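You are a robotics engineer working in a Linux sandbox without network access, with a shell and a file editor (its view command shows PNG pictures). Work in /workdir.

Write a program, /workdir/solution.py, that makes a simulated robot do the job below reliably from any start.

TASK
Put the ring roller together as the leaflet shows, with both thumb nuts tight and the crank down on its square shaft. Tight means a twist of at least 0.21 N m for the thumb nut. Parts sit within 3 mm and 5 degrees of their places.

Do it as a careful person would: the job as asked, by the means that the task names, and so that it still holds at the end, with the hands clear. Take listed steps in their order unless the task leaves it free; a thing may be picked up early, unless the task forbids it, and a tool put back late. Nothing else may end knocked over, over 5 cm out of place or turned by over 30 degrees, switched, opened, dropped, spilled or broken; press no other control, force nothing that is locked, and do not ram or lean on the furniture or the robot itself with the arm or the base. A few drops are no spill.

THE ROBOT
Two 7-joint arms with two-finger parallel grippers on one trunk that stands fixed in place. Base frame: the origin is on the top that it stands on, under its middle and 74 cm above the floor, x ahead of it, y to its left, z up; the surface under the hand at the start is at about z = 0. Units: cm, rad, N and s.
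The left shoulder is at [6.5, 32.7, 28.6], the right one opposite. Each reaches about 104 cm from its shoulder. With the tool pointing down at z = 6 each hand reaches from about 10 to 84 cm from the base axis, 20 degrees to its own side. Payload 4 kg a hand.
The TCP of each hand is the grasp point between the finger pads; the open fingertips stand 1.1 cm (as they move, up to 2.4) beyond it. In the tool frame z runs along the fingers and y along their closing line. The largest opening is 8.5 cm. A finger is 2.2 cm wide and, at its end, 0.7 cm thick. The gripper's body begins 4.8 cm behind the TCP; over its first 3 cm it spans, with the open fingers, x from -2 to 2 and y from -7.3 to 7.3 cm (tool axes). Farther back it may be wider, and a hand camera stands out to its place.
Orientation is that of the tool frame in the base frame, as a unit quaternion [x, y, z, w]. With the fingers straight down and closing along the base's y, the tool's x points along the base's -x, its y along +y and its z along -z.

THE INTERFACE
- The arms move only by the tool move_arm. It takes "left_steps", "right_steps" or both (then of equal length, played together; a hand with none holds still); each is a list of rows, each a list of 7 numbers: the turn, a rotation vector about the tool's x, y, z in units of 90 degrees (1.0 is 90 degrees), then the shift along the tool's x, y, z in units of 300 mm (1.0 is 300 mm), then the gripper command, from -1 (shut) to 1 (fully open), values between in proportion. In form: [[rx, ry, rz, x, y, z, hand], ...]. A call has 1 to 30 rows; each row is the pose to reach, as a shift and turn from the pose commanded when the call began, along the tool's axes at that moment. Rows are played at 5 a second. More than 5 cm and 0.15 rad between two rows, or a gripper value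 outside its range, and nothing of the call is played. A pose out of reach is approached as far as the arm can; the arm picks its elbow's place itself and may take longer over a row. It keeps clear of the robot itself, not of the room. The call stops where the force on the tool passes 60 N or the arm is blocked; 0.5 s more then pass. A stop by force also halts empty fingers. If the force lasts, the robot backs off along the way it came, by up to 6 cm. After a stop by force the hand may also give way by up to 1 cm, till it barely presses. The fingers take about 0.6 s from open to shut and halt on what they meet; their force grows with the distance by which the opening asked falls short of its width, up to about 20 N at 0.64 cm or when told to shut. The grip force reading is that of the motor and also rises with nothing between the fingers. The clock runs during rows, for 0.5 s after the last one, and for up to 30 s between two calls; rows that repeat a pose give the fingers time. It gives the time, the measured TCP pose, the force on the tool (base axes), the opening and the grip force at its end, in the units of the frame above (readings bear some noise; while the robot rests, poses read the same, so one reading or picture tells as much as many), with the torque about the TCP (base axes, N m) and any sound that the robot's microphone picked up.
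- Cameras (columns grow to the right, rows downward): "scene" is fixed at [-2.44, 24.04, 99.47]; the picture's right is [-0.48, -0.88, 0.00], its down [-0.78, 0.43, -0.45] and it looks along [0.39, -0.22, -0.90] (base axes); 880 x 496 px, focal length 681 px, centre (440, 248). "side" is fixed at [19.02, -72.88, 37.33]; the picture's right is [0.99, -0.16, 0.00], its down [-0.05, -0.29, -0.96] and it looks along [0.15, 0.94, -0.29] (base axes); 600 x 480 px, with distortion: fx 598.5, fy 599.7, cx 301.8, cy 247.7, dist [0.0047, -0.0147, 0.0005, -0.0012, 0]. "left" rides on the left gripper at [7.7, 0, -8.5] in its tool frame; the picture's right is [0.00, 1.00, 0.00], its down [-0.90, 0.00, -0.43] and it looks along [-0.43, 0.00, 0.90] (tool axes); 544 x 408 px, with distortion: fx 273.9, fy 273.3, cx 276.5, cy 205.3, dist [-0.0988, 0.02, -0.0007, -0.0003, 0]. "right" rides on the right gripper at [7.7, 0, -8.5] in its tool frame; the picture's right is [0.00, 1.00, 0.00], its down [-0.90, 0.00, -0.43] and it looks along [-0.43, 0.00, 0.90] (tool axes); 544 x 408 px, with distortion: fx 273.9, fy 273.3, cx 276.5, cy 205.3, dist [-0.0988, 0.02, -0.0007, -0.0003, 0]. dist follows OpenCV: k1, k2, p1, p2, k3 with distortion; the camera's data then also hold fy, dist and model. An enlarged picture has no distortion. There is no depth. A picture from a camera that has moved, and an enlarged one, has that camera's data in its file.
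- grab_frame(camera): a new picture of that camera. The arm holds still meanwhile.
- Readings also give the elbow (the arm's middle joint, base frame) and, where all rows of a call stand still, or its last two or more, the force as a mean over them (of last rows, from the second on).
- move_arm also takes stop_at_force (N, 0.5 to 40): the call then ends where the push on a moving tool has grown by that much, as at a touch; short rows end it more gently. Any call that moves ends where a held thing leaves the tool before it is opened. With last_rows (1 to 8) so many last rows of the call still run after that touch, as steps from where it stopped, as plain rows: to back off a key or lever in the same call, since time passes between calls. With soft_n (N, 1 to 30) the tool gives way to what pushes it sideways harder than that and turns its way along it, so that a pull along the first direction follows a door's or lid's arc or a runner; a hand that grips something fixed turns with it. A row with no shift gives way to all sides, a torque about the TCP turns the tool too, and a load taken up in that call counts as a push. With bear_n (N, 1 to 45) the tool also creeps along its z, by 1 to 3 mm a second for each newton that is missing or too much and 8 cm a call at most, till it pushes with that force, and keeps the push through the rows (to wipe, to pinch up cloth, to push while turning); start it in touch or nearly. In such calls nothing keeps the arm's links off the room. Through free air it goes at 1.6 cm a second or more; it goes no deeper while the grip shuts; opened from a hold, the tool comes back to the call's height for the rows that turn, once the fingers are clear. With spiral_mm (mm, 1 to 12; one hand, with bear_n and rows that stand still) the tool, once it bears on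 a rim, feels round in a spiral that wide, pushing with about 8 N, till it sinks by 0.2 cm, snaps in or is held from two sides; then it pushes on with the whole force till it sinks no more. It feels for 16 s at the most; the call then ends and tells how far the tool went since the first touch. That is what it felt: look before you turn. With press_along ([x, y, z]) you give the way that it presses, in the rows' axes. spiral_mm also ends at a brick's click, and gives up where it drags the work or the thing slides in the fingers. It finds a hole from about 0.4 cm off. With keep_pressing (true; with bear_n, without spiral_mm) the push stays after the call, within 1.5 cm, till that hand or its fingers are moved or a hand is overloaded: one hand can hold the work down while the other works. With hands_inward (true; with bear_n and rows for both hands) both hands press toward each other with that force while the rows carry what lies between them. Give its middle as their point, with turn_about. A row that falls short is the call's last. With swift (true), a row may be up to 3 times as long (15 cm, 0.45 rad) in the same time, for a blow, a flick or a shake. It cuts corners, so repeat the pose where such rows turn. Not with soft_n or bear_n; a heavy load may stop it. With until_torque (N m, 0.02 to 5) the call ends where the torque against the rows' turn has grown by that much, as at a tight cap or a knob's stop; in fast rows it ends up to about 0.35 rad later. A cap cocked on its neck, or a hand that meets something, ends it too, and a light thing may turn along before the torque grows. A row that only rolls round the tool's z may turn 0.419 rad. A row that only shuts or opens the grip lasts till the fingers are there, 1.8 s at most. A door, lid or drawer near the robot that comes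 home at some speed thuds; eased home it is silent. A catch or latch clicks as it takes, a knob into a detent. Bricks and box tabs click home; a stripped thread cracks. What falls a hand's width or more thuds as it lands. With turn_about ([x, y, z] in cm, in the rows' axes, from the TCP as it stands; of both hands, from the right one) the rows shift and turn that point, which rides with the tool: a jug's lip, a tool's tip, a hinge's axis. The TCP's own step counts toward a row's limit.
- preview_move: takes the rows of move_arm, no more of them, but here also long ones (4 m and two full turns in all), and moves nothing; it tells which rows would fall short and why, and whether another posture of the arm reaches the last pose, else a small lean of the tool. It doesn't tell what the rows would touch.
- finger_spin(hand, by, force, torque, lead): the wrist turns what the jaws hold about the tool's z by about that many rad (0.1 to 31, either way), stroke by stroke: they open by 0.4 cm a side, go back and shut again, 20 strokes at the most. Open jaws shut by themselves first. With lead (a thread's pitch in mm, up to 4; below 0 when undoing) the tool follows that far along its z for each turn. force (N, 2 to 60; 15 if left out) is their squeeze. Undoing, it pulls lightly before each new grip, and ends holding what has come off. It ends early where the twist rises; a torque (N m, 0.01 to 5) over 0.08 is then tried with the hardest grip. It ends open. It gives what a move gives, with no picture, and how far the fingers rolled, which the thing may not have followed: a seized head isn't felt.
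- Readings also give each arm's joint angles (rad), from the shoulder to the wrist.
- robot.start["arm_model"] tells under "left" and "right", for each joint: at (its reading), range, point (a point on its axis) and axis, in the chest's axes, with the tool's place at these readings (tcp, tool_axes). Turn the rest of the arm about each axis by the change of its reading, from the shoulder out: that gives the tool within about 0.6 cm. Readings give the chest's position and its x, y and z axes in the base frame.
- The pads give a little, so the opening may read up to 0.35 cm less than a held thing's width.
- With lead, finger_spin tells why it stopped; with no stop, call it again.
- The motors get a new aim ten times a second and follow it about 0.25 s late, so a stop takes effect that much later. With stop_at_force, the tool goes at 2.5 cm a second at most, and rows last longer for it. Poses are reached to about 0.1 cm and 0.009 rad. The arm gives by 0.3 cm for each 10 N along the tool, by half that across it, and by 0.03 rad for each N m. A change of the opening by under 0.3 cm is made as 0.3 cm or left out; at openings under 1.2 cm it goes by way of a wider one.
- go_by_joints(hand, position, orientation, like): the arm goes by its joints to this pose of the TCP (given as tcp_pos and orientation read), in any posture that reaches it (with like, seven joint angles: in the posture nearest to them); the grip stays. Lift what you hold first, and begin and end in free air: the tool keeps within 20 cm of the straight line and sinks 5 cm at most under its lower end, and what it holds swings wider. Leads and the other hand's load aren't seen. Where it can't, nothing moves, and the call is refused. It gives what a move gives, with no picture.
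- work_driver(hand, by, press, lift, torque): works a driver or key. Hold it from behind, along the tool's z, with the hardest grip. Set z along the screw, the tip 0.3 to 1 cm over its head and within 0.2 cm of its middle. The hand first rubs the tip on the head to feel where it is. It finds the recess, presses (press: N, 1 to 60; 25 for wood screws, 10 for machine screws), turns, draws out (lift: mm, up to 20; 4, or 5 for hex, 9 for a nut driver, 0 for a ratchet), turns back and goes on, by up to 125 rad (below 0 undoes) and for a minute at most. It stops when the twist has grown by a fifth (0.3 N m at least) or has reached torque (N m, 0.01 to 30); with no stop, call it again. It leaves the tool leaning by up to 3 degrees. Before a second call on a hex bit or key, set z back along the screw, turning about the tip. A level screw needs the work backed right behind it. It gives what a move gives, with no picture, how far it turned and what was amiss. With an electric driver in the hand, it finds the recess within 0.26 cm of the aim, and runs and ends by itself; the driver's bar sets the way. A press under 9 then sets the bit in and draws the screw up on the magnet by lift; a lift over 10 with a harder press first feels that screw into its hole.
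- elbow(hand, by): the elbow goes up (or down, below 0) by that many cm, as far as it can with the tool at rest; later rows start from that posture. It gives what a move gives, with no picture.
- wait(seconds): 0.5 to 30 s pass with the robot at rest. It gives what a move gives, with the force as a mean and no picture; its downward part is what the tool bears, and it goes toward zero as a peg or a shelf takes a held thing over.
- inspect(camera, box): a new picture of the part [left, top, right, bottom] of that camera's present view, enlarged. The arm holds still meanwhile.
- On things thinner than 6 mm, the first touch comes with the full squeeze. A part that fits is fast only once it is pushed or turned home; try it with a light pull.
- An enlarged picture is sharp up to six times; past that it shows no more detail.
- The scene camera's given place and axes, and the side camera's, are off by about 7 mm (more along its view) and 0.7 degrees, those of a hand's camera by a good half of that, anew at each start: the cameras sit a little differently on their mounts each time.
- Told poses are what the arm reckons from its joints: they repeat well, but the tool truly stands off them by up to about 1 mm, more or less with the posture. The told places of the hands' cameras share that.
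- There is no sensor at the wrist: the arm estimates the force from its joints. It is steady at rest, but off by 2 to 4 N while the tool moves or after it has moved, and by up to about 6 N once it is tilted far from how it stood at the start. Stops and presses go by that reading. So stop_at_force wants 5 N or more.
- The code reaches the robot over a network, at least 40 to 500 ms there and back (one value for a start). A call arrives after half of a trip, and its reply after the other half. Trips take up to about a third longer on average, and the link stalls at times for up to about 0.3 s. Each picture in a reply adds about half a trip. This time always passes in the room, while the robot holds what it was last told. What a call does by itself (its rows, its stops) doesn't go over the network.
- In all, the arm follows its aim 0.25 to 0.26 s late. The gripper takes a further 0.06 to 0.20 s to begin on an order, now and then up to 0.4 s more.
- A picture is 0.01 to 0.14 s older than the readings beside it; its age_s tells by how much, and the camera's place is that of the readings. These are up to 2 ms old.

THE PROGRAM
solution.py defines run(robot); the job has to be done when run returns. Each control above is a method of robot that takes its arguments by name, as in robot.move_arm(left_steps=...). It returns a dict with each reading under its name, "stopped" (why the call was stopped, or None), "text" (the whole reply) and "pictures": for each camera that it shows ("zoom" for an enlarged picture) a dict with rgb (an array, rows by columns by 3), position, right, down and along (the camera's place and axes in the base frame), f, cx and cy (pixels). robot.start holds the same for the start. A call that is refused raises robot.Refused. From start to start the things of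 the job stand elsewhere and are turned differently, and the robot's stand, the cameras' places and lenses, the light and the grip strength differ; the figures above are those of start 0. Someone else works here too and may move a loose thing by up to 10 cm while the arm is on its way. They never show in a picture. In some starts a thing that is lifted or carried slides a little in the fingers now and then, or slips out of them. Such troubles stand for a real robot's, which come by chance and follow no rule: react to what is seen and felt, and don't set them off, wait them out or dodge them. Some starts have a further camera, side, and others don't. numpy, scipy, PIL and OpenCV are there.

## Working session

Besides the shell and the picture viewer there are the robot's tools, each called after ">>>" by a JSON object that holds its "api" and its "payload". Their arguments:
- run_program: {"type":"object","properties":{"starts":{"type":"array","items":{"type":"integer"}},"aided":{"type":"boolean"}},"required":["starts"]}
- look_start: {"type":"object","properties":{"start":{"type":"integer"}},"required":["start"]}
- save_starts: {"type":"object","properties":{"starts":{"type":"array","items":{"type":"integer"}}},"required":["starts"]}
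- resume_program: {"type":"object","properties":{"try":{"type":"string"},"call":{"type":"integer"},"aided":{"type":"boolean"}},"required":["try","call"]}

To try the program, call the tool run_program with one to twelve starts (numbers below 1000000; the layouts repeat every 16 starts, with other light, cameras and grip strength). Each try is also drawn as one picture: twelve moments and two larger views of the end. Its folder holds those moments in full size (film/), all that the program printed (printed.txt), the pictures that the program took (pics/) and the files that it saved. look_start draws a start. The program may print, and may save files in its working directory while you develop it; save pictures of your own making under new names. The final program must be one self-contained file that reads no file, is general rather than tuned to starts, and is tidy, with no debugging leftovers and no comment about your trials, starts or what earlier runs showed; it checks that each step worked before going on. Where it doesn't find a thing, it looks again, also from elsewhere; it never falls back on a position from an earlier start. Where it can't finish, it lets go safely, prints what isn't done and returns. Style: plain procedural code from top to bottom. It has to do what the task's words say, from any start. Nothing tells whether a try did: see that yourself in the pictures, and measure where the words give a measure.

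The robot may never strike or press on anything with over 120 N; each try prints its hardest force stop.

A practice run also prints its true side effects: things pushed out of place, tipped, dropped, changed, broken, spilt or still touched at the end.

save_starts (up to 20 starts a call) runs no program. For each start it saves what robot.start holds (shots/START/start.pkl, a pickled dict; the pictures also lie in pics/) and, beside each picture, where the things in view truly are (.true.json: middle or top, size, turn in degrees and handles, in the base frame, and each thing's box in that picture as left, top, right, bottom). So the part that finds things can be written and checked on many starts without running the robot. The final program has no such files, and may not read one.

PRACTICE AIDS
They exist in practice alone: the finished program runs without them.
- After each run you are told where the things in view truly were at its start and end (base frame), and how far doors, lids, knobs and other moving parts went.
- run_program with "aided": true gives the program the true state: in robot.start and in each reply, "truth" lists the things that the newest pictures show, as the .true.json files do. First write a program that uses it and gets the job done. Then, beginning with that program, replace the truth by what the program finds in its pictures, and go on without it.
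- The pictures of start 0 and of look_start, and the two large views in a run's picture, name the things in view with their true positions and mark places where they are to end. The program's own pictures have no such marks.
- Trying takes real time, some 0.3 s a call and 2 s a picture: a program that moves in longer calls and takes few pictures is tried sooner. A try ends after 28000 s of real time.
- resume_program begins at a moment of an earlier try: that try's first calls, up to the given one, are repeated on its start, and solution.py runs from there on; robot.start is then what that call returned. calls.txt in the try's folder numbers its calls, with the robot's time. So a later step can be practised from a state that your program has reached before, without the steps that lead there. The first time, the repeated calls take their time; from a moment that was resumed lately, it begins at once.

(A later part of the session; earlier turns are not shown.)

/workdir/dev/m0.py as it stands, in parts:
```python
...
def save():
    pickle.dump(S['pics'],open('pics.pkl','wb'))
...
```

>>> {"api": "run_program", "payload": {"starts": [704,705,706,707,708,709,710,711,714,715,717,718]}}

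```text
start 704: the program ran to its end; ended at 631 s after 273 calls; force stops 0; side effects: none; picture: runs/045_start704/film.png
truly, at the start (base frame, cm): bronze bush middle [38.4, 34.3, 1.8], turned 13.0 degrees; grooved roller middle [18.1, 6.7, 1.5], turned 41.0 degrees; bronze bush middle [38.5, 23.0, 1.8], turned 132.0 degrees; grooved roller middle [26.6, 23.5, 1.5], turned 37.0 degrees; knurled drive roller middle [17.9, -2.4, 2.5], turned 85.0 degrees; bridge plate middle [14.1, -14.9, 0.5], turned 9.0 degrees; crank middle [41.8, -17.6, 5.1], turned -112.0 degrees; thumb nut middle [35.0, 43.5, 0.8], turned -82.0 degrees; thumb nut middle [18.0, 15.1, 0.8], turned 177.0 degrees; crank rest middle [40.2, -14.0, 1.8], turned -58.0 degrees; leaflet middle [60.5, 13.5, 13.3], turned -82.0 degrees; roller rest middle [27.5, -29.0, 1.1], turned -90.0 degrees; rolled steel ring middle [63.9, 52.9, 2.4], turned -79.0 degrees
truly, at the end (base frame, cm): bronze bush middle [28.2, 10.5, 3.7], turned -29.0 degrees; grooved roller middle [28.2, 10.5, 3.8], turned 31.0 degrees; bronze bush middle [28.3, 1.5, 3.7], turned 119.0 degrees; grooved roller middle [28.3, 1.5, 3.8], turned 33.0 degrees; knurled drive roller middle [34.6, 6.0, 5.0], turned 179.0 degrees; bridge plate middle [31.6, 6.1, 6.0], turned -90.0 degrees; crank middle [34.5, 1.0, 10.3], turned -91.0 degrees; thumb nut middle [28.2, 10.5, 7.2], turned -91.0 degrees; thumb nut middle [28.2, 1.5, 7.2], turned -116.0 degrees
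The ring roller is put together.

start 705: the program ran to its end; ended at 686 s after 256 calls; force stops 0; side effects: none; picture: runs/045_start705/film.png
truly, at the start (base frame, cm): bronze bush middle [12.6, 25.6, 1.8], turned -37.0 degrees; grooved roller middle [44.8, -0.7, 1.5], turned -71.0 degrees; bronze bush middle [39.5, 17.1, 1.8], turned -179.0 degrees; grooved roller middle [16.7, 9.9, 1.5], turned -127.0 degrees; knurled drive roller middle [16.2, -7.5, 4.5], turned -45.0 degrees; bridge plate middle [18.8, -24.8, 0.5], turned -66.0 degrees; crank middle [38.2, -18.7, 3.0], turned 153.0 degrees; thumb nut middle [45.8, 20.8, 0.8], turned -92.0 degrees; thumb nut middle [34.3, 14.6, 0.8], turned 94.0 degrees; leaflet middle [62.8, -3.3, 13.3], turned -90.0 degrees; crank rest middle [35.7, -26.2, 1.8], turned -96.0 degrees; rolled steel ring middle [63.9, 42.9, 2.4], turned -79.0 degrees; rolled steel ring middle [64.0, 43.0, 0.8], turned -90.0 degrees; roller rest middle [27.5, -39.0, 1.1], turned -90.0 degrees
truly, at the end (base frame, cm): bronze bush middle [28.2, 0.5, 3.8], turned -38.0 degrees; grooved roller middle [28.3, -8.5, 3.8], turned -42.0 degrees; bronze bush middle [28.2, -8.5, 3.8], turned -180.0 degrees; grooved roller middle [28.3, 0.5, 3.8], turned -141.0 degrees; knurled drive roller middle [34.6, -4.1, 5.0], turned -1.0 degrees; bridge plate middle [31.5, -4.1, 6.0], turned -90.0 degrees; crank middle [34.6, -9.2, 10.3], turned -91.0 degrees; thumb nut middle [28.2, 0.5, 7.2], turned -36.0 degrees; thumb nut middle [28.2, -8.5, 7.2], turned 159.0 degrees; roller rest middle [27.5, -39.0, 1.1], turned -90.0 degrees
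The ring roller is put together.

start 706: the program ran to its end; ended at 515 s after 250 calls; force stops 0; side effects: none; picture: runs/045_start706/film.png
truly, at the start (base frame, cm): bronze bush middle [21.7, 37.2, 1.8], turned 38.0 degrees; grooved roller middle [6.2, 9.0, 1.5], turned -87.0 degrees; bronze bush middle [26.5, 31.7, 1.8], turned 1.0 degrees; grooved roller middle [45.2, 27.5, 1.5], turned 103.0 degrees; knurled drive roller middle [19.7, -35.9, 4.5], turned -39.0 degrees; bridge plate middle [29.2, -22.8, 0.5], turned -107.0 degrees; crank middle [39.4, -39.4, 2.9], turned 171.0 degrees; thumb nut middle [42.7, 12.4, 0.8], turned 67.0 degrees; thumb nut middle [35.1, 12.5, 0.8], turned 136.0 degrees; leaflet middle [62.3, -1.9, 13.3], turned -85.0 degrees; crank rest middle [40.5, -27.5, 1.8], turned -90.0 degrees; roller rest middle [27.5, -39.0, 1.1], turned -90.0 degrees; rolled steel ring middle [63.9, 42.9, 2.4], turned -79.0 degrees; rolled steel ring middle [64.0, 43.0, 0.8], turned -90.0 degrees
truly, at the end (base frame, cm): bronze bush middle [28.1, -8.5, 3.8], turned 67.0 degrees; grooved roller middle [28.2, 0.5, 3.8], turned -115.0 degrees; bronze bush middle [28.2, 0.5, 3.8], turned 2.0 degrees; grooved roller middle [28.2, -8.5, 3.8], turned -3.0 degrees; knurled drive roller middle [34.6, -4.0, 5.0], turned 0.0 degrees; bridge plate middle [31.5, -4.0, 6.0], turned -90.0 degrees; crank middle [34.6, -9.1, 10.3], turned -90.0 degrees; thumb nut middle [28.2, -8.5, 7.2], turned 106.0 degrees; thumb nut middle [28.2, 0.5, 7.2], turned -175.0 degrees; roller rest middle [27.5, -39.0, 1.1], turned -90.0 degrees
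The ring roller is put together.

start 707: the program ran to its end; ended at 523 s after 259 calls; force stops 0; side effects: none; picture: runs/045_start707/film.png
truly, at the start (base frame, cm): bronze bush middle [13.2, 27.4, 1.8], turned 52.0 degrees; grooved roller middle [40.0, 15.0, 1.5], turned 144.0 degrees; bronze bush middle [48.6, 14.9, 1.8], turned -75.0 degrees; grooved roller middle [14.5, 10.0, 1.5], turned -156.0 degrees; knurled drive roller middle [41.7, -42.3, 4.5], turned -127.0 degrees; bridge plate middle [21.3, -26.5, 0.5], turned 2.0 degrees; crank middle [15.7, -18.8, 2.9], turned 53.0 degrees; thumb nut middle [43.5, 30.9, 0.8], turned -85.0 degrees; thumb nut middle [22.1, 28.1, 0.8], turned -7.0 degrees; leaflet middle [60.4, -16.2, 13.3], turned -97.0 degrees; crank rest middle [40.5, -27.5, 1.8], turned -90.0 degrees; roller rest middle [27.5, -39.0, 1.1], turned -90.0 degrees; rolled steel ring middle [63.9, 42.9, 2.4], turned -79.0 degrees; rolled steel ring middle [64.0, 43.0, 0.8], turned -90.0 degrees
truly, at the end (base frame, cm): bronze bush middle [28.2, -8.5, 3.8], turned 66.0 degrees; grooved roller middle [28.3, -8.4, 3.8], turned 135.0 degrees; bronze bush middle [28.2, 0.5, 3.8], turned -85.0 degrees; grooved roller middle [28.2, 0.4, 3.8], turned -157.0 degrees; knurled drive roller middle [34.6, -4.0, 5.0], turned -90.0 degrees; bridge plate middle [31.6, -3.9, 6.0], turned -90.0 degrees; crank middle [34.7, -9.0, 10.3], turned -90.0 degrees; thumb nut middle [28.2, 0.5, 7.2], turned -44.0 degrees; thumb nut middle [28.2, -8.5, 7.2], turned 49.0 degrees; roller rest middle [27.5, -39.0, 1.1], turned -90.0 degrees
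The ring roller is put together.

start 708: the program ran to its end; ended at 670 s after 272 calls; force stops 0; side effects: none; picture: runs/045_start708/film.png
truly, at the start (base frame, cm): bronze bush middle [16.7, 1.9, 1.8], turned 41.0 degrees; grooved roller middle [21.5, 10.5, 1.5], turned 95.0 degrees; bronze bush middle [19.2, 31.9, 1.8], turned 41.0 degrees; grooved roller middle [41.6, 8.1, 1.5], turned 109.0 degrees; knurled drive roller middle [29.7, -17.7, 4.5], turned -168.0 degrees; bridge plate middle [9.5, -17.3, 0.5], turned 153.0 degrees; crank middle [45.0, -7.1, 2.9], turned 101.0 degrees; thumb nut middle [39.7, 16.3, 0.8], turned -147.0 degrees; thumb nut middle [40.0, 36.3, 0.8], turned 154.0 degrees; leaflet middle [61.9, 4.1, 13.3], turned -92.0 degrees; crank rest middle [40.5, -27.5, 1.8], turned -90.0 degrees; rolled steel ring middle [63.9, 42.9, 2.4], turned -79.0 degrees; rolled steel ring middle [64.0, 43.0, 0.8], turned -90.0 degrees
truly, at the end (base frame, cm): bronze bush middle [28.2, -8.5, 3.8], turned -3.0 degrees; grooved roller middle [28.2, 0.4, 3.8], turned 82.0 degrees; bronze bush middle [28.2, 0.5, 3.8], turned 12.0 degrees; grooved roller middle [28.1, -8.6, 3.8], turned 93.0 degrees; knurled drive roller middle [34.6, -4.0, 5.0], turned -90.0 degrees; bridge plate middle [31.5, -4.0, 6.0], turned -90.0 degrees; crank middle [34.6, -9.1, 10.3], turned -90.0 degrees; thumb nut middle [28.2, -8.5, 7.2], turned -88.0 degrees; thumb nut middle [28.2, 0.5, 7.2], turned -156.0 degrees; roller rest middle [27.5, -39.0, 1.1], turned -90.0 degrees
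The ring roller is put together.

start 709: the program ran to its end; ended at 745 s after 319 calls; force stops 0; side effects: none; picture: runs/045_start709/film.png
truly, at the start (base frame, cm): bronze bush middle [20.7, 9.5, 1.8], turned -74.0 degrees; grooved roller middle [11.5, 44.9, 1.5], turned -75.0 degrees; bronze bush middle [14.7, 20.4, 1.8], turned -138.0 degrees; grooved roller middle [30.1, 33.7, 1.5], turned 14.0 degrees; knurled drive roller middle [40.9, -20.1, 4.5], turned 169.0 degrees; bridge plate middle [17.8, -5.1, 0.5], turned 8.0 degrees; crank middle [35.9, 22.9, 3.8], turned 147.0 degrees; thumb nut middle [27.9, 51.3, 0.8], turned -173.0 degrees; thumb nut middle [26.7, 42.1, 0.8], turned -28.0 degrees; crank rest middle [40.5, -7.5, 1.8], turned -90.0 degrees; leaflet middle [60.7, 6.0, 13.3], turned -84.0 degrees; rolled steel ring middle [63.9, 62.9, 2.4], turned -79.0 degrees; roller rest middle [27.5, -19.0, 1.1], turned -90.0 degrees; rolled steel ring middle [64.0, 63.0, 0.8], turned -90.0 degrees
truly, at the end (base frame, cm): bronze bush middle [28.2, 20.5, 3.8], turned -101.0 degrees; grooved roller middle [28.2, 20.5, 3.8], turned 120.0 degrees; bronze bush middle [28.2, 11.5, 3.8], turned -153.0 degrees; grooved roller middle [28.2, 11.6, 3.8], turned -22.0 degrees; knurled drive roller middle [34.6, 16.0, 5.0], turned -179.0 degrees; bridge plate middle [31.5, 16.0, 6.0], turned -90.0 degrees; crank middle [34.6, 10.9, 10.3], turned -89.0 degrees; thumb nut middle [28.2, 11.5, 7.2], turned -136.0 degrees; thumb nut middle [28.2, 20.5, 7.2], turned -10.0 degrees
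The ring roller is put together.

start 710: the program ran to its end; ended at 665 s after 301 calls; force stops 0; side effects: none; picture: runs/045_start710/film.png
truly, at the start (base frame, cm): bronze bush middle [43.6, 0.6, 1.8], turned 133.0 degrees; grooved roller middle [5.5, 21.5, 1.5], turned -38.0 degrees; bronze bush middle [17.8, 15.0, 1.8], turned 77.0 degrees; grooved roller middle [26.2, 27.9, 1.5], turned -32.0 degrees; knurled drive roller middle [18.0, -29.3, 4.5], turned -58.0 degrees; bridge plate middle [14.6, -13.6, 0.5], turned 128.0 degrees; crank middle [41.4, -11.3, 1.3], turned 153.0 degrees; thumb nut middle [32.7, 35.7, 0.8], turned -78.0 degrees; thumb nut middle [23.8, 36.4, 0.8], turned -135.0 degrees; crank rest middle [37.1, -21.1, 1.8], turned -100.0 degrees; leaflet middle [60.9, 2.4, 13.3], turned -88.0 degrees; roller rest middle [27.5, -29.0, 1.1], turned -90.0 degrees; grease tin middle [67.0, -36.0, 4.3], turned -102.0 degrees
truly, at the end (base frame, cm): bronze bush middle [28.2, 10.5, 3.8], turned 133.0 degrees; grooved roller middle [28.3, 1.5, 3.8], turned -104.0 degrees; bronze bush middle [28.3, 1.5, 3.8], turned 63.0 degrees; grooved roller middle [28.3, 10.5, 3.8], turned -65.0 degrees; knurled drive roller middle [34.6, 6.0, 5.0], turned -90.0 degrees; bridge plate middle [31.5, 6.0, 6.0], turned -90.0 degrees; crank middle [34.6, 0.9, 10.3], turned -90.0 degrees; thumb nut middle [28.2, 10.5, 7.2], turned -102.0 degrees; thumb nut middle [28.2, 1.5, 7.2], turned -60.0 degrees
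The ring roller is put together.

start 711: the program ran to its end; ended at 637 s after 267 calls; force stops 0; side effects: none; picture: runs/045_start711/film.png
truly, at the start (base frame, cm): bronze bush middle [14.3, -19.3, 1.8], turned 149.0 degrees; grooved roller middle [18.9, -0.5, 1.5], turned -84.0 degrees; bronze bush middle [29.9, 36.0, 1.8], turned -167.0 degrees; grooved roller middle [40.6, 28.7, 1.5], turned 138.0 degrees; knurled drive roller middle [27.5, -41.7, 2.5], turned -82.0 degrees; bridge plate middle [27.6, -23.0, 0.5], turned 137.0 degrees; crank middle [25.9, -30.6, 2.9], turned -165.0 degrees; thumb nut middle [17.1, 8.4, 0.8], turned 20.0 degrees; thumb nut middle [23.2, 11.1, 0.8], turned -58.0 degrees; leaflet middle [58.5, -1.7, 13.3], turned -78.0 degrees; crank rest middle [40.5, -27.5, 1.8], turned -90.0 degrees; roller rest middle [17.0, -41.5, 1.1], turned -82.0 degrees
truly, at the end (base frame, cm): bronze bush middle [28.2, -8.5, 3.7], turned 163.0 degrees; grooved roller middle [28.2, 0.5, 3.8], turned -83.0 degrees; bronze bush middle [28.2, 0.5, 3.7], turned 150.0 degrees; grooved roller middle [28.1, -8.5, 3.8], turned 91.0 degrees; knurled drive roller middle [34.6, -4.0, 5.0], turned 91.0 degrees; bridge plate middle [31.5, -3.9, 6.0], turned -90.0 degrees; crank middle [34.7, -8.9, 10.4], turned -89.0 degrees; thumb nut middle [28.2, -8.5, 7.2], turned 65.0 degrees; thumb nut middle [28.2, 0.5, 7.2], turned 7.0 degrees; roller rest middle [17.0, -41.5, 1.1], turned -82.0 degrees
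The ring roller is put together.

start 714: the program ran to its end; ended at 538 s after 302 calls; force stops 0; side effects: none; picture: runs/045_start714/film.png
truly, at the start (base frame, cm): bronze bush middle [28.7, 28.3, 1.8], turned -164.0 degrees; grooved roller middle [14.9, 5.7, 1.5], turned 143.0 degrees; bronze bush middle [30.3, 33.2, 1.8], turned -172.0 degrees; grooved roller middle [29.6, 20.8, 1.5], turned -92.0 degrees; knurled drive roller middle [25.7, -22.0, 4.5], turned -155.0 degrees; bridge plate middle [11.2, -17.0, 0.5], turned -98.0 degrees; crank middle [37.8, -33.7, 2.9], turned -173.0 degrees; thumb nut middle [39.3, 5.7, 0.8], turned -162.0 degrees; thumb nut middle [4.7, 8.5, 0.8], turned 134.0 degrees; leaflet middle [53.4, 3.2, 13.3], turned -90.0 degrees; crank rest middle [35.5, -22.5, 1.8], turned -90.0 degrees; roller rest middle [22.5, -34.0, 1.1], turned -90.0 degrees; grease tin middle [62.0, -41.0, 4.3], turned -102.0 degrees
truly, at the end (base frame, cm): bronze bush middle [23.2, 5.5, 3.8], turned -180.0 degrees; grooved roller middle [23.2, 5.5, 3.8], turned 129.0 degrees; bronze bush middle [23.3, -3.5, 3.8], turned 116.0 degrees; grooved roller middle [23.3, -3.5, 3.8], turned -131.0 degrees; knurled drive roller middle [29.6, 1.0, 5.0], turned 179.0 degrees; bridge plate middle [26.5, 1.0, 6.0], turned -90.0 degrees; crank middle [29.6, -4.1, 10.3], turned -91.0 degrees; thumb nut middle [23.2, 5.5, 7.2], turned -77.0 degrees; thumb nut middle [23.2, -3.5, 7.2], turned 169.0 degrees; roller rest middle [22.5, -34.0, 1.1], turned -90.0 degrees
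The ring roller is put together.

start 715: the program ran to its end; ended at 686 s after 309 calls; force stops 0; side effects: none; picture: runs/045_start715/film.png
truly, at the start (base frame, cm): bronze bush middle [11.6, 26.4, 1.8], turned 102.0 degrees; grooved roller middle [9.4, 48.1, 1.5], turned 73.0 degrees; bronze bush middle [44.9, 20.2, 1.8], turned -54.0 degrees; grooved roller middle [32.2, 50.9, 1.5], turned 17.0 degrees; knurled drive roller middle [31.1, 7.0, 4.5], turned 17.0 degrees; bridge plate middle [16.0, 5.3, 0.5], turned 67.0 degrees; crank middle [44.5, 3.2, 3.6], turned 59.0 degrees; thumb nut middle [23.7, 63.4, 0.8], turned -105.0 degrees; thumb nut middle [46.1, 25.8, 0.8], turned -101.0 degrees; crank rest middle [42.5, 0.6, 1.8], turned -85.0 degrees; rolled steel ring middle [63.9, 72.9, 2.4], turned -79.0 degrees; rolled steel ring middle [64.0, 73.0, 0.8], turned -90.0 degrees; roller rest middle [27.5, -9.0, 1.1], turned -90.0 degrees; leaflet middle [64.4, 28.5, 13.3], turned -87.0 degrees
truly, at the end (base frame, cm): bronze bush middle [28.2, 30.5, 3.8], turned 103.0 degrees; grooved roller middle [28.2, 21.5, 3.8], turned -19.0 degrees; bronze bush middle [28.2, 21.5, 3.7], turned -23.0 degrees; grooved roller middle [28.2, 30.5, 3.8], turned -14.0 degrees; knurled drive roller middle [34.6, 26.0, 5.0], turned -1.0 degrees; bridge plate middle [31.5, 26.1, 6.0], turned -90.0 degrees; crank middle [34.6, 21.0, 10.5], turned -91.0 degrees; thumb nut middle [28.2, 30.5, 7.2], turned 7.0 degrees; thumb nut middle [28.2, 21.5, 7.2], turned -40.0 degrees
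The ring roller is put together.

start 717: the program ran to its end; ended at 669 s after 287 calls; force stops 0; side effects: none; picture: runs/045_start717/film.png
truly, at the start (base frame, cm): bronze bush middle [19.6, -20.9, 1.8], turned 16.0 degrees; grooved roller middle [39.6, 41.0, 1.5], turned -113.0 degrees; bronze bush middle [27.3, 16.0, 1.8], turned 84.0 degrees; grooved roller middle [19.0, 20.5, 1.5], turned 23.0 degrees; knurled drive roller middle [24.1, -27.5, 4.5], turned -71.0 degrees; bridge plate middle [15.2, -6.3, 0.5], turned -131.0 degrees; crank middle [41.5, -14.7, 1.3], turned 64.0 degrees; thumb nut middle [33.3, 31.4, 0.8], turned 63.0 degrees; thumb nut middle [35.2, 23.4, 0.8], turned 25.0 degrees; leaflet middle [57.6, -8.3, 13.3], turned -94.0 degrees; crank rest middle [40.5, -27.5, 1.8], turned -90.0 degrees; roller rest middle [27.5, -39.0, 1.1], turned -90.0 degrees; grease tin middle [67.0, -46.0, 4.3], turned -102.0 degrees
truly, at the end (base frame, cm): bronze bush middle [28.2, 0.5, 3.8], turned 60.0 degrees; grooved roller middle [28.2, -8.5, 3.8], turned 99.0 degrees; bronze bush middle [28.2, -8.5, 3.8], turned 71.0 degrees; grooved roller middle [28.3, 0.5, 3.8], turned -22.0 degrees; knurled drive roller middle [34.6, -4.0, 5.0], turned -90.0 degrees; bridge plate middle [31.5, -4.0, 6.0], turned -90.0 degrees; crank middle [34.6, -9.2, 10.3], turned -90.0 degrees; thumb nut middle [28.2, -8.5, 7.2], turned 131.0 degrees; thumb nut middle [28.2, 0.5, 7.2], turned 121.0 degrees; roller rest middle [27.5, -39.0, 1.1], turned -90.0 degrees
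The ring roller is put together.

start 718: the program ran to its end; ended at 691 s after 281 calls; force stops 0; side effects: none; picture: runs/045_start718/film.png
truly, at the start (base frame, cm): bronze bush middle [37.8, -52.6, 1.8], turned 75.0 degrees; grooved roller middle [22.9, -45.1, 1.5], turned 81.0 degrees; bronze bush middle [19.2, -9.0, 1.8], turned -14.0 degrees; grooved roller middle [25.4, -59.1, 1.5], turned -52.0 degrees; knurled drive roller middle [6.9, -21.6, 4.5], turned 15.0 degrees; bridge plate middle [36.1, -16.3, 0.5], turned 162.0 degrees; crank middle [49.5, -26.1, 2.9], turned -35.0 degrees; thumb nut middle [12.8, -55.7, 0.8], turned -72.0 degrees; thumb nut middle [34.1, -37.2, 0.8], turned -66.0 degrees
truly, at the end (base frame, cm): bronze bush middle [21.8, -30.5, 3.8], turned 120.0 degrees; grooved roller middle [21.8, -21.5, 3.8], turned 124.0 degrees; bronze bush middle [21.8, -21.5, 3.7], turned -30.0 degrees; grooved roller middle [21.8, -30.4, 3.8], turned -7.0 degrees; knurled drive roller middle [15.4, -26.0, 5.0], turned 0.0 degrees; bridge plate middle [18.5, -26.0, 6.0], turned 90.0 degrees; crank middle [15.4, -21.0, 10.5], turned 90.0 degrees; thumb nut middle [21.8, -30.5, 7.2], turned 82.0 degrees; thumb nut middle [21.8, -21.5, 7.2], turned -16.0 degrees
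The ring roller is put together.
```

```bash
cd /workdir && python - <<'E'
from PIL import Image, ImageDraw
import glob
ds=sorted(glob.glob('runs/045_*'))
print(Image.open(ds[0]+'/film.png').size)
for k in range(2):
    W=Image.new('RGB',(640*3,370*2))
    for i,d in enumerate(ds[6*k:6*k+6]):
        im=Image.open(d+'/film.png').convert('RGB').crop((0,615,640,985))
        ImageDraw.Draw(im).text((5,350),d[-3:],fill=(255,0,0))
        W.paste(im,(640*(i%3),370*(i//3)))
    W.save(f'/tmp/end045_{k}.png')
E
ls runs/045_start704; head -20 runs/045_start704/calls.txt | cut -c1-220; for d in runs/045_*; do echo $d $(cat $d/printed.txt | tr '\n' ' '); grep -ci "thud\|left the tool\|crack" $d/calls.txt; done
```

```text
(1280, 1000)
calls.txt
film
film.png
pics
printed.txt
solution.py
1 5.2 s move_arm
2 8.2 s move_arm
3 13.5 s move_arm
4 16.6 s move_arm
5 17.1 s inspect
6 24.0 s move_arm
7 24.4 s inspect
8 30.1 s move_arm
9 32.2 s move_arm
10 32.7 s inspect
11 39.0 s move_arm
12 41.1 s move_arm
13 45.9 s move_arm
14 46.3 s inspect
15 51.9 s move_arm
16 54.1 s move_arm
17 54.5 s inspect
18 61.0 s move_arm
19 62.7 s move_arm
20 68.5 s go_by_joints
runs/045_start704 The ring roller is put together.
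0
runs/045_start705 The ring roller is put together.
0
runs/045_start706 The ring roller is put together.
0
runs/045_start707 The ring roller is put together.
0
runs/045_start708 The ring roller is put together.
0
runs/045_start709 The ring roller is put together.
0
runs/045_start710 The ring roller is put together.
0
runs/045_start711 The ring roller is put together.
0
runs/045_start714 The ring roller is put together.
0
runs/045_start715 The ring roller is put together.
0
runs/045_start717 The ring roller is put together.
0
runs/045_start718 The ring roller is put together.
0
```

View /tmp/end045_0.png

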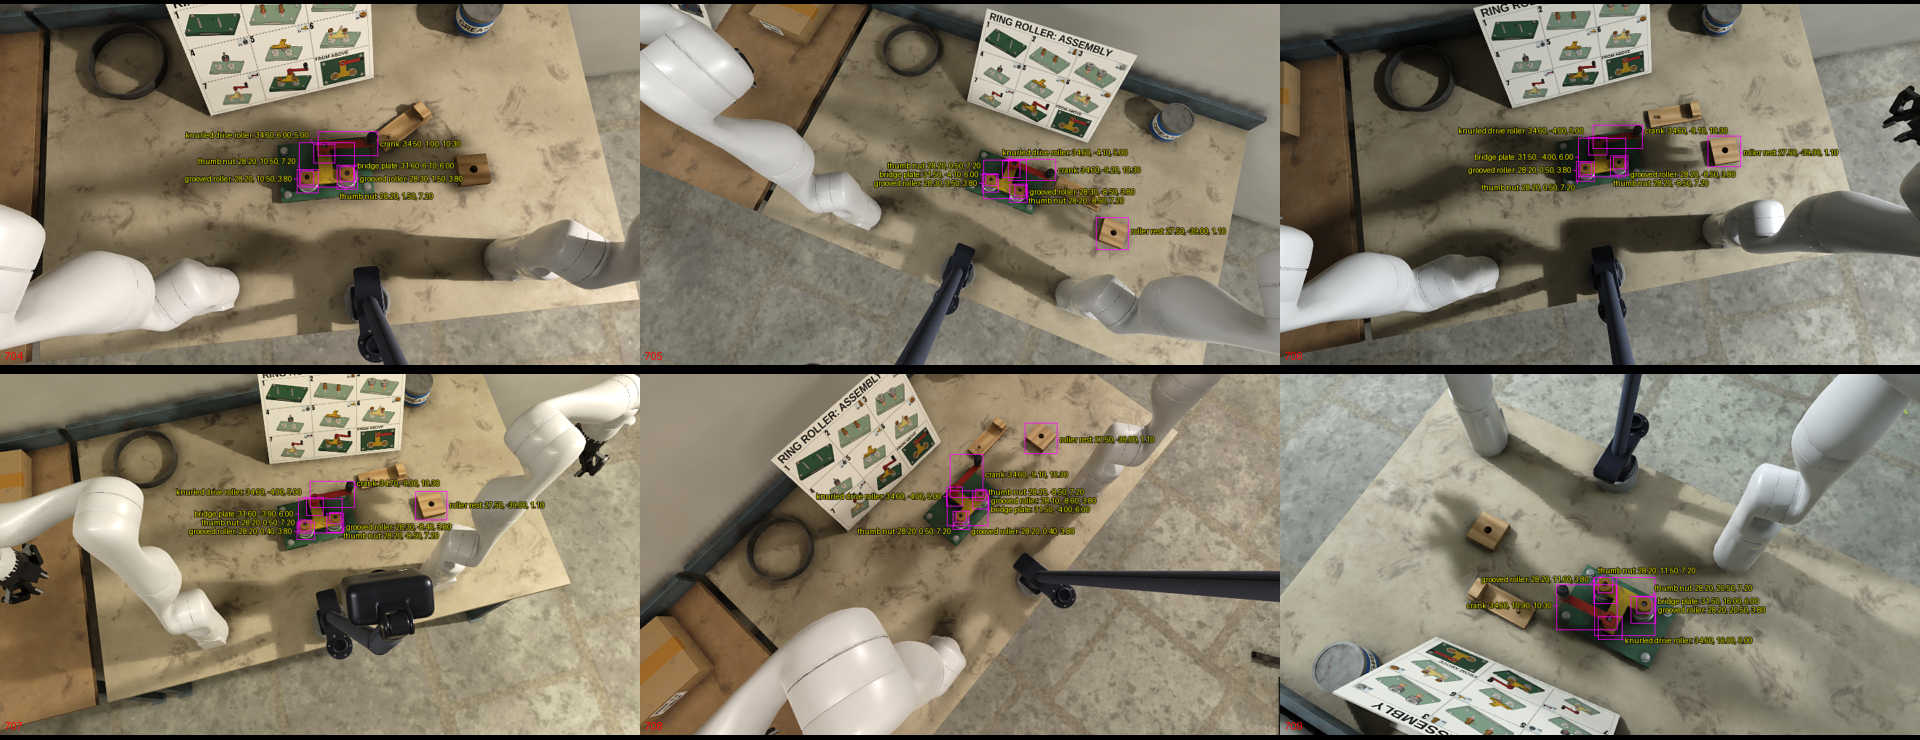

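View /tmp/end045_1.png

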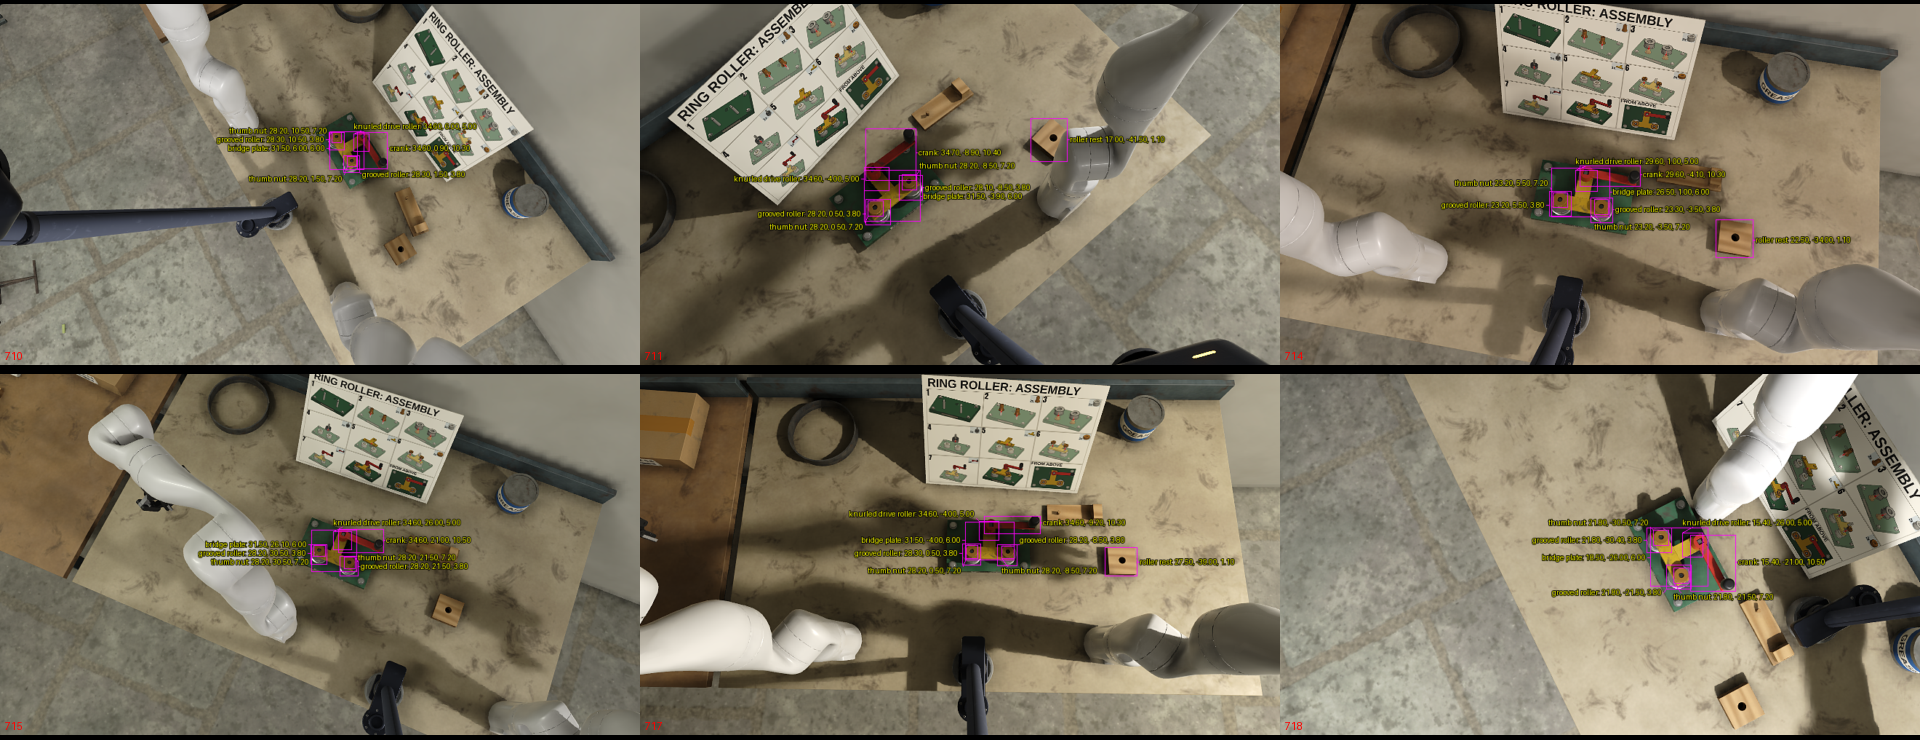

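```bash
cd /workdir && cp solution.py /tmp/solution_045.py && rm -rf /tmp/src_045 && cp -r src /tmp/src_045 && cat runs/045_*/calls.txt | awk '{$1="";$2="";$3="";print}' | sort | uniq -c | sort -rn | head -20
```

```text
   2393    move_arm
    938    inspect
     30    finger_spin
     15    go_by_joints
```

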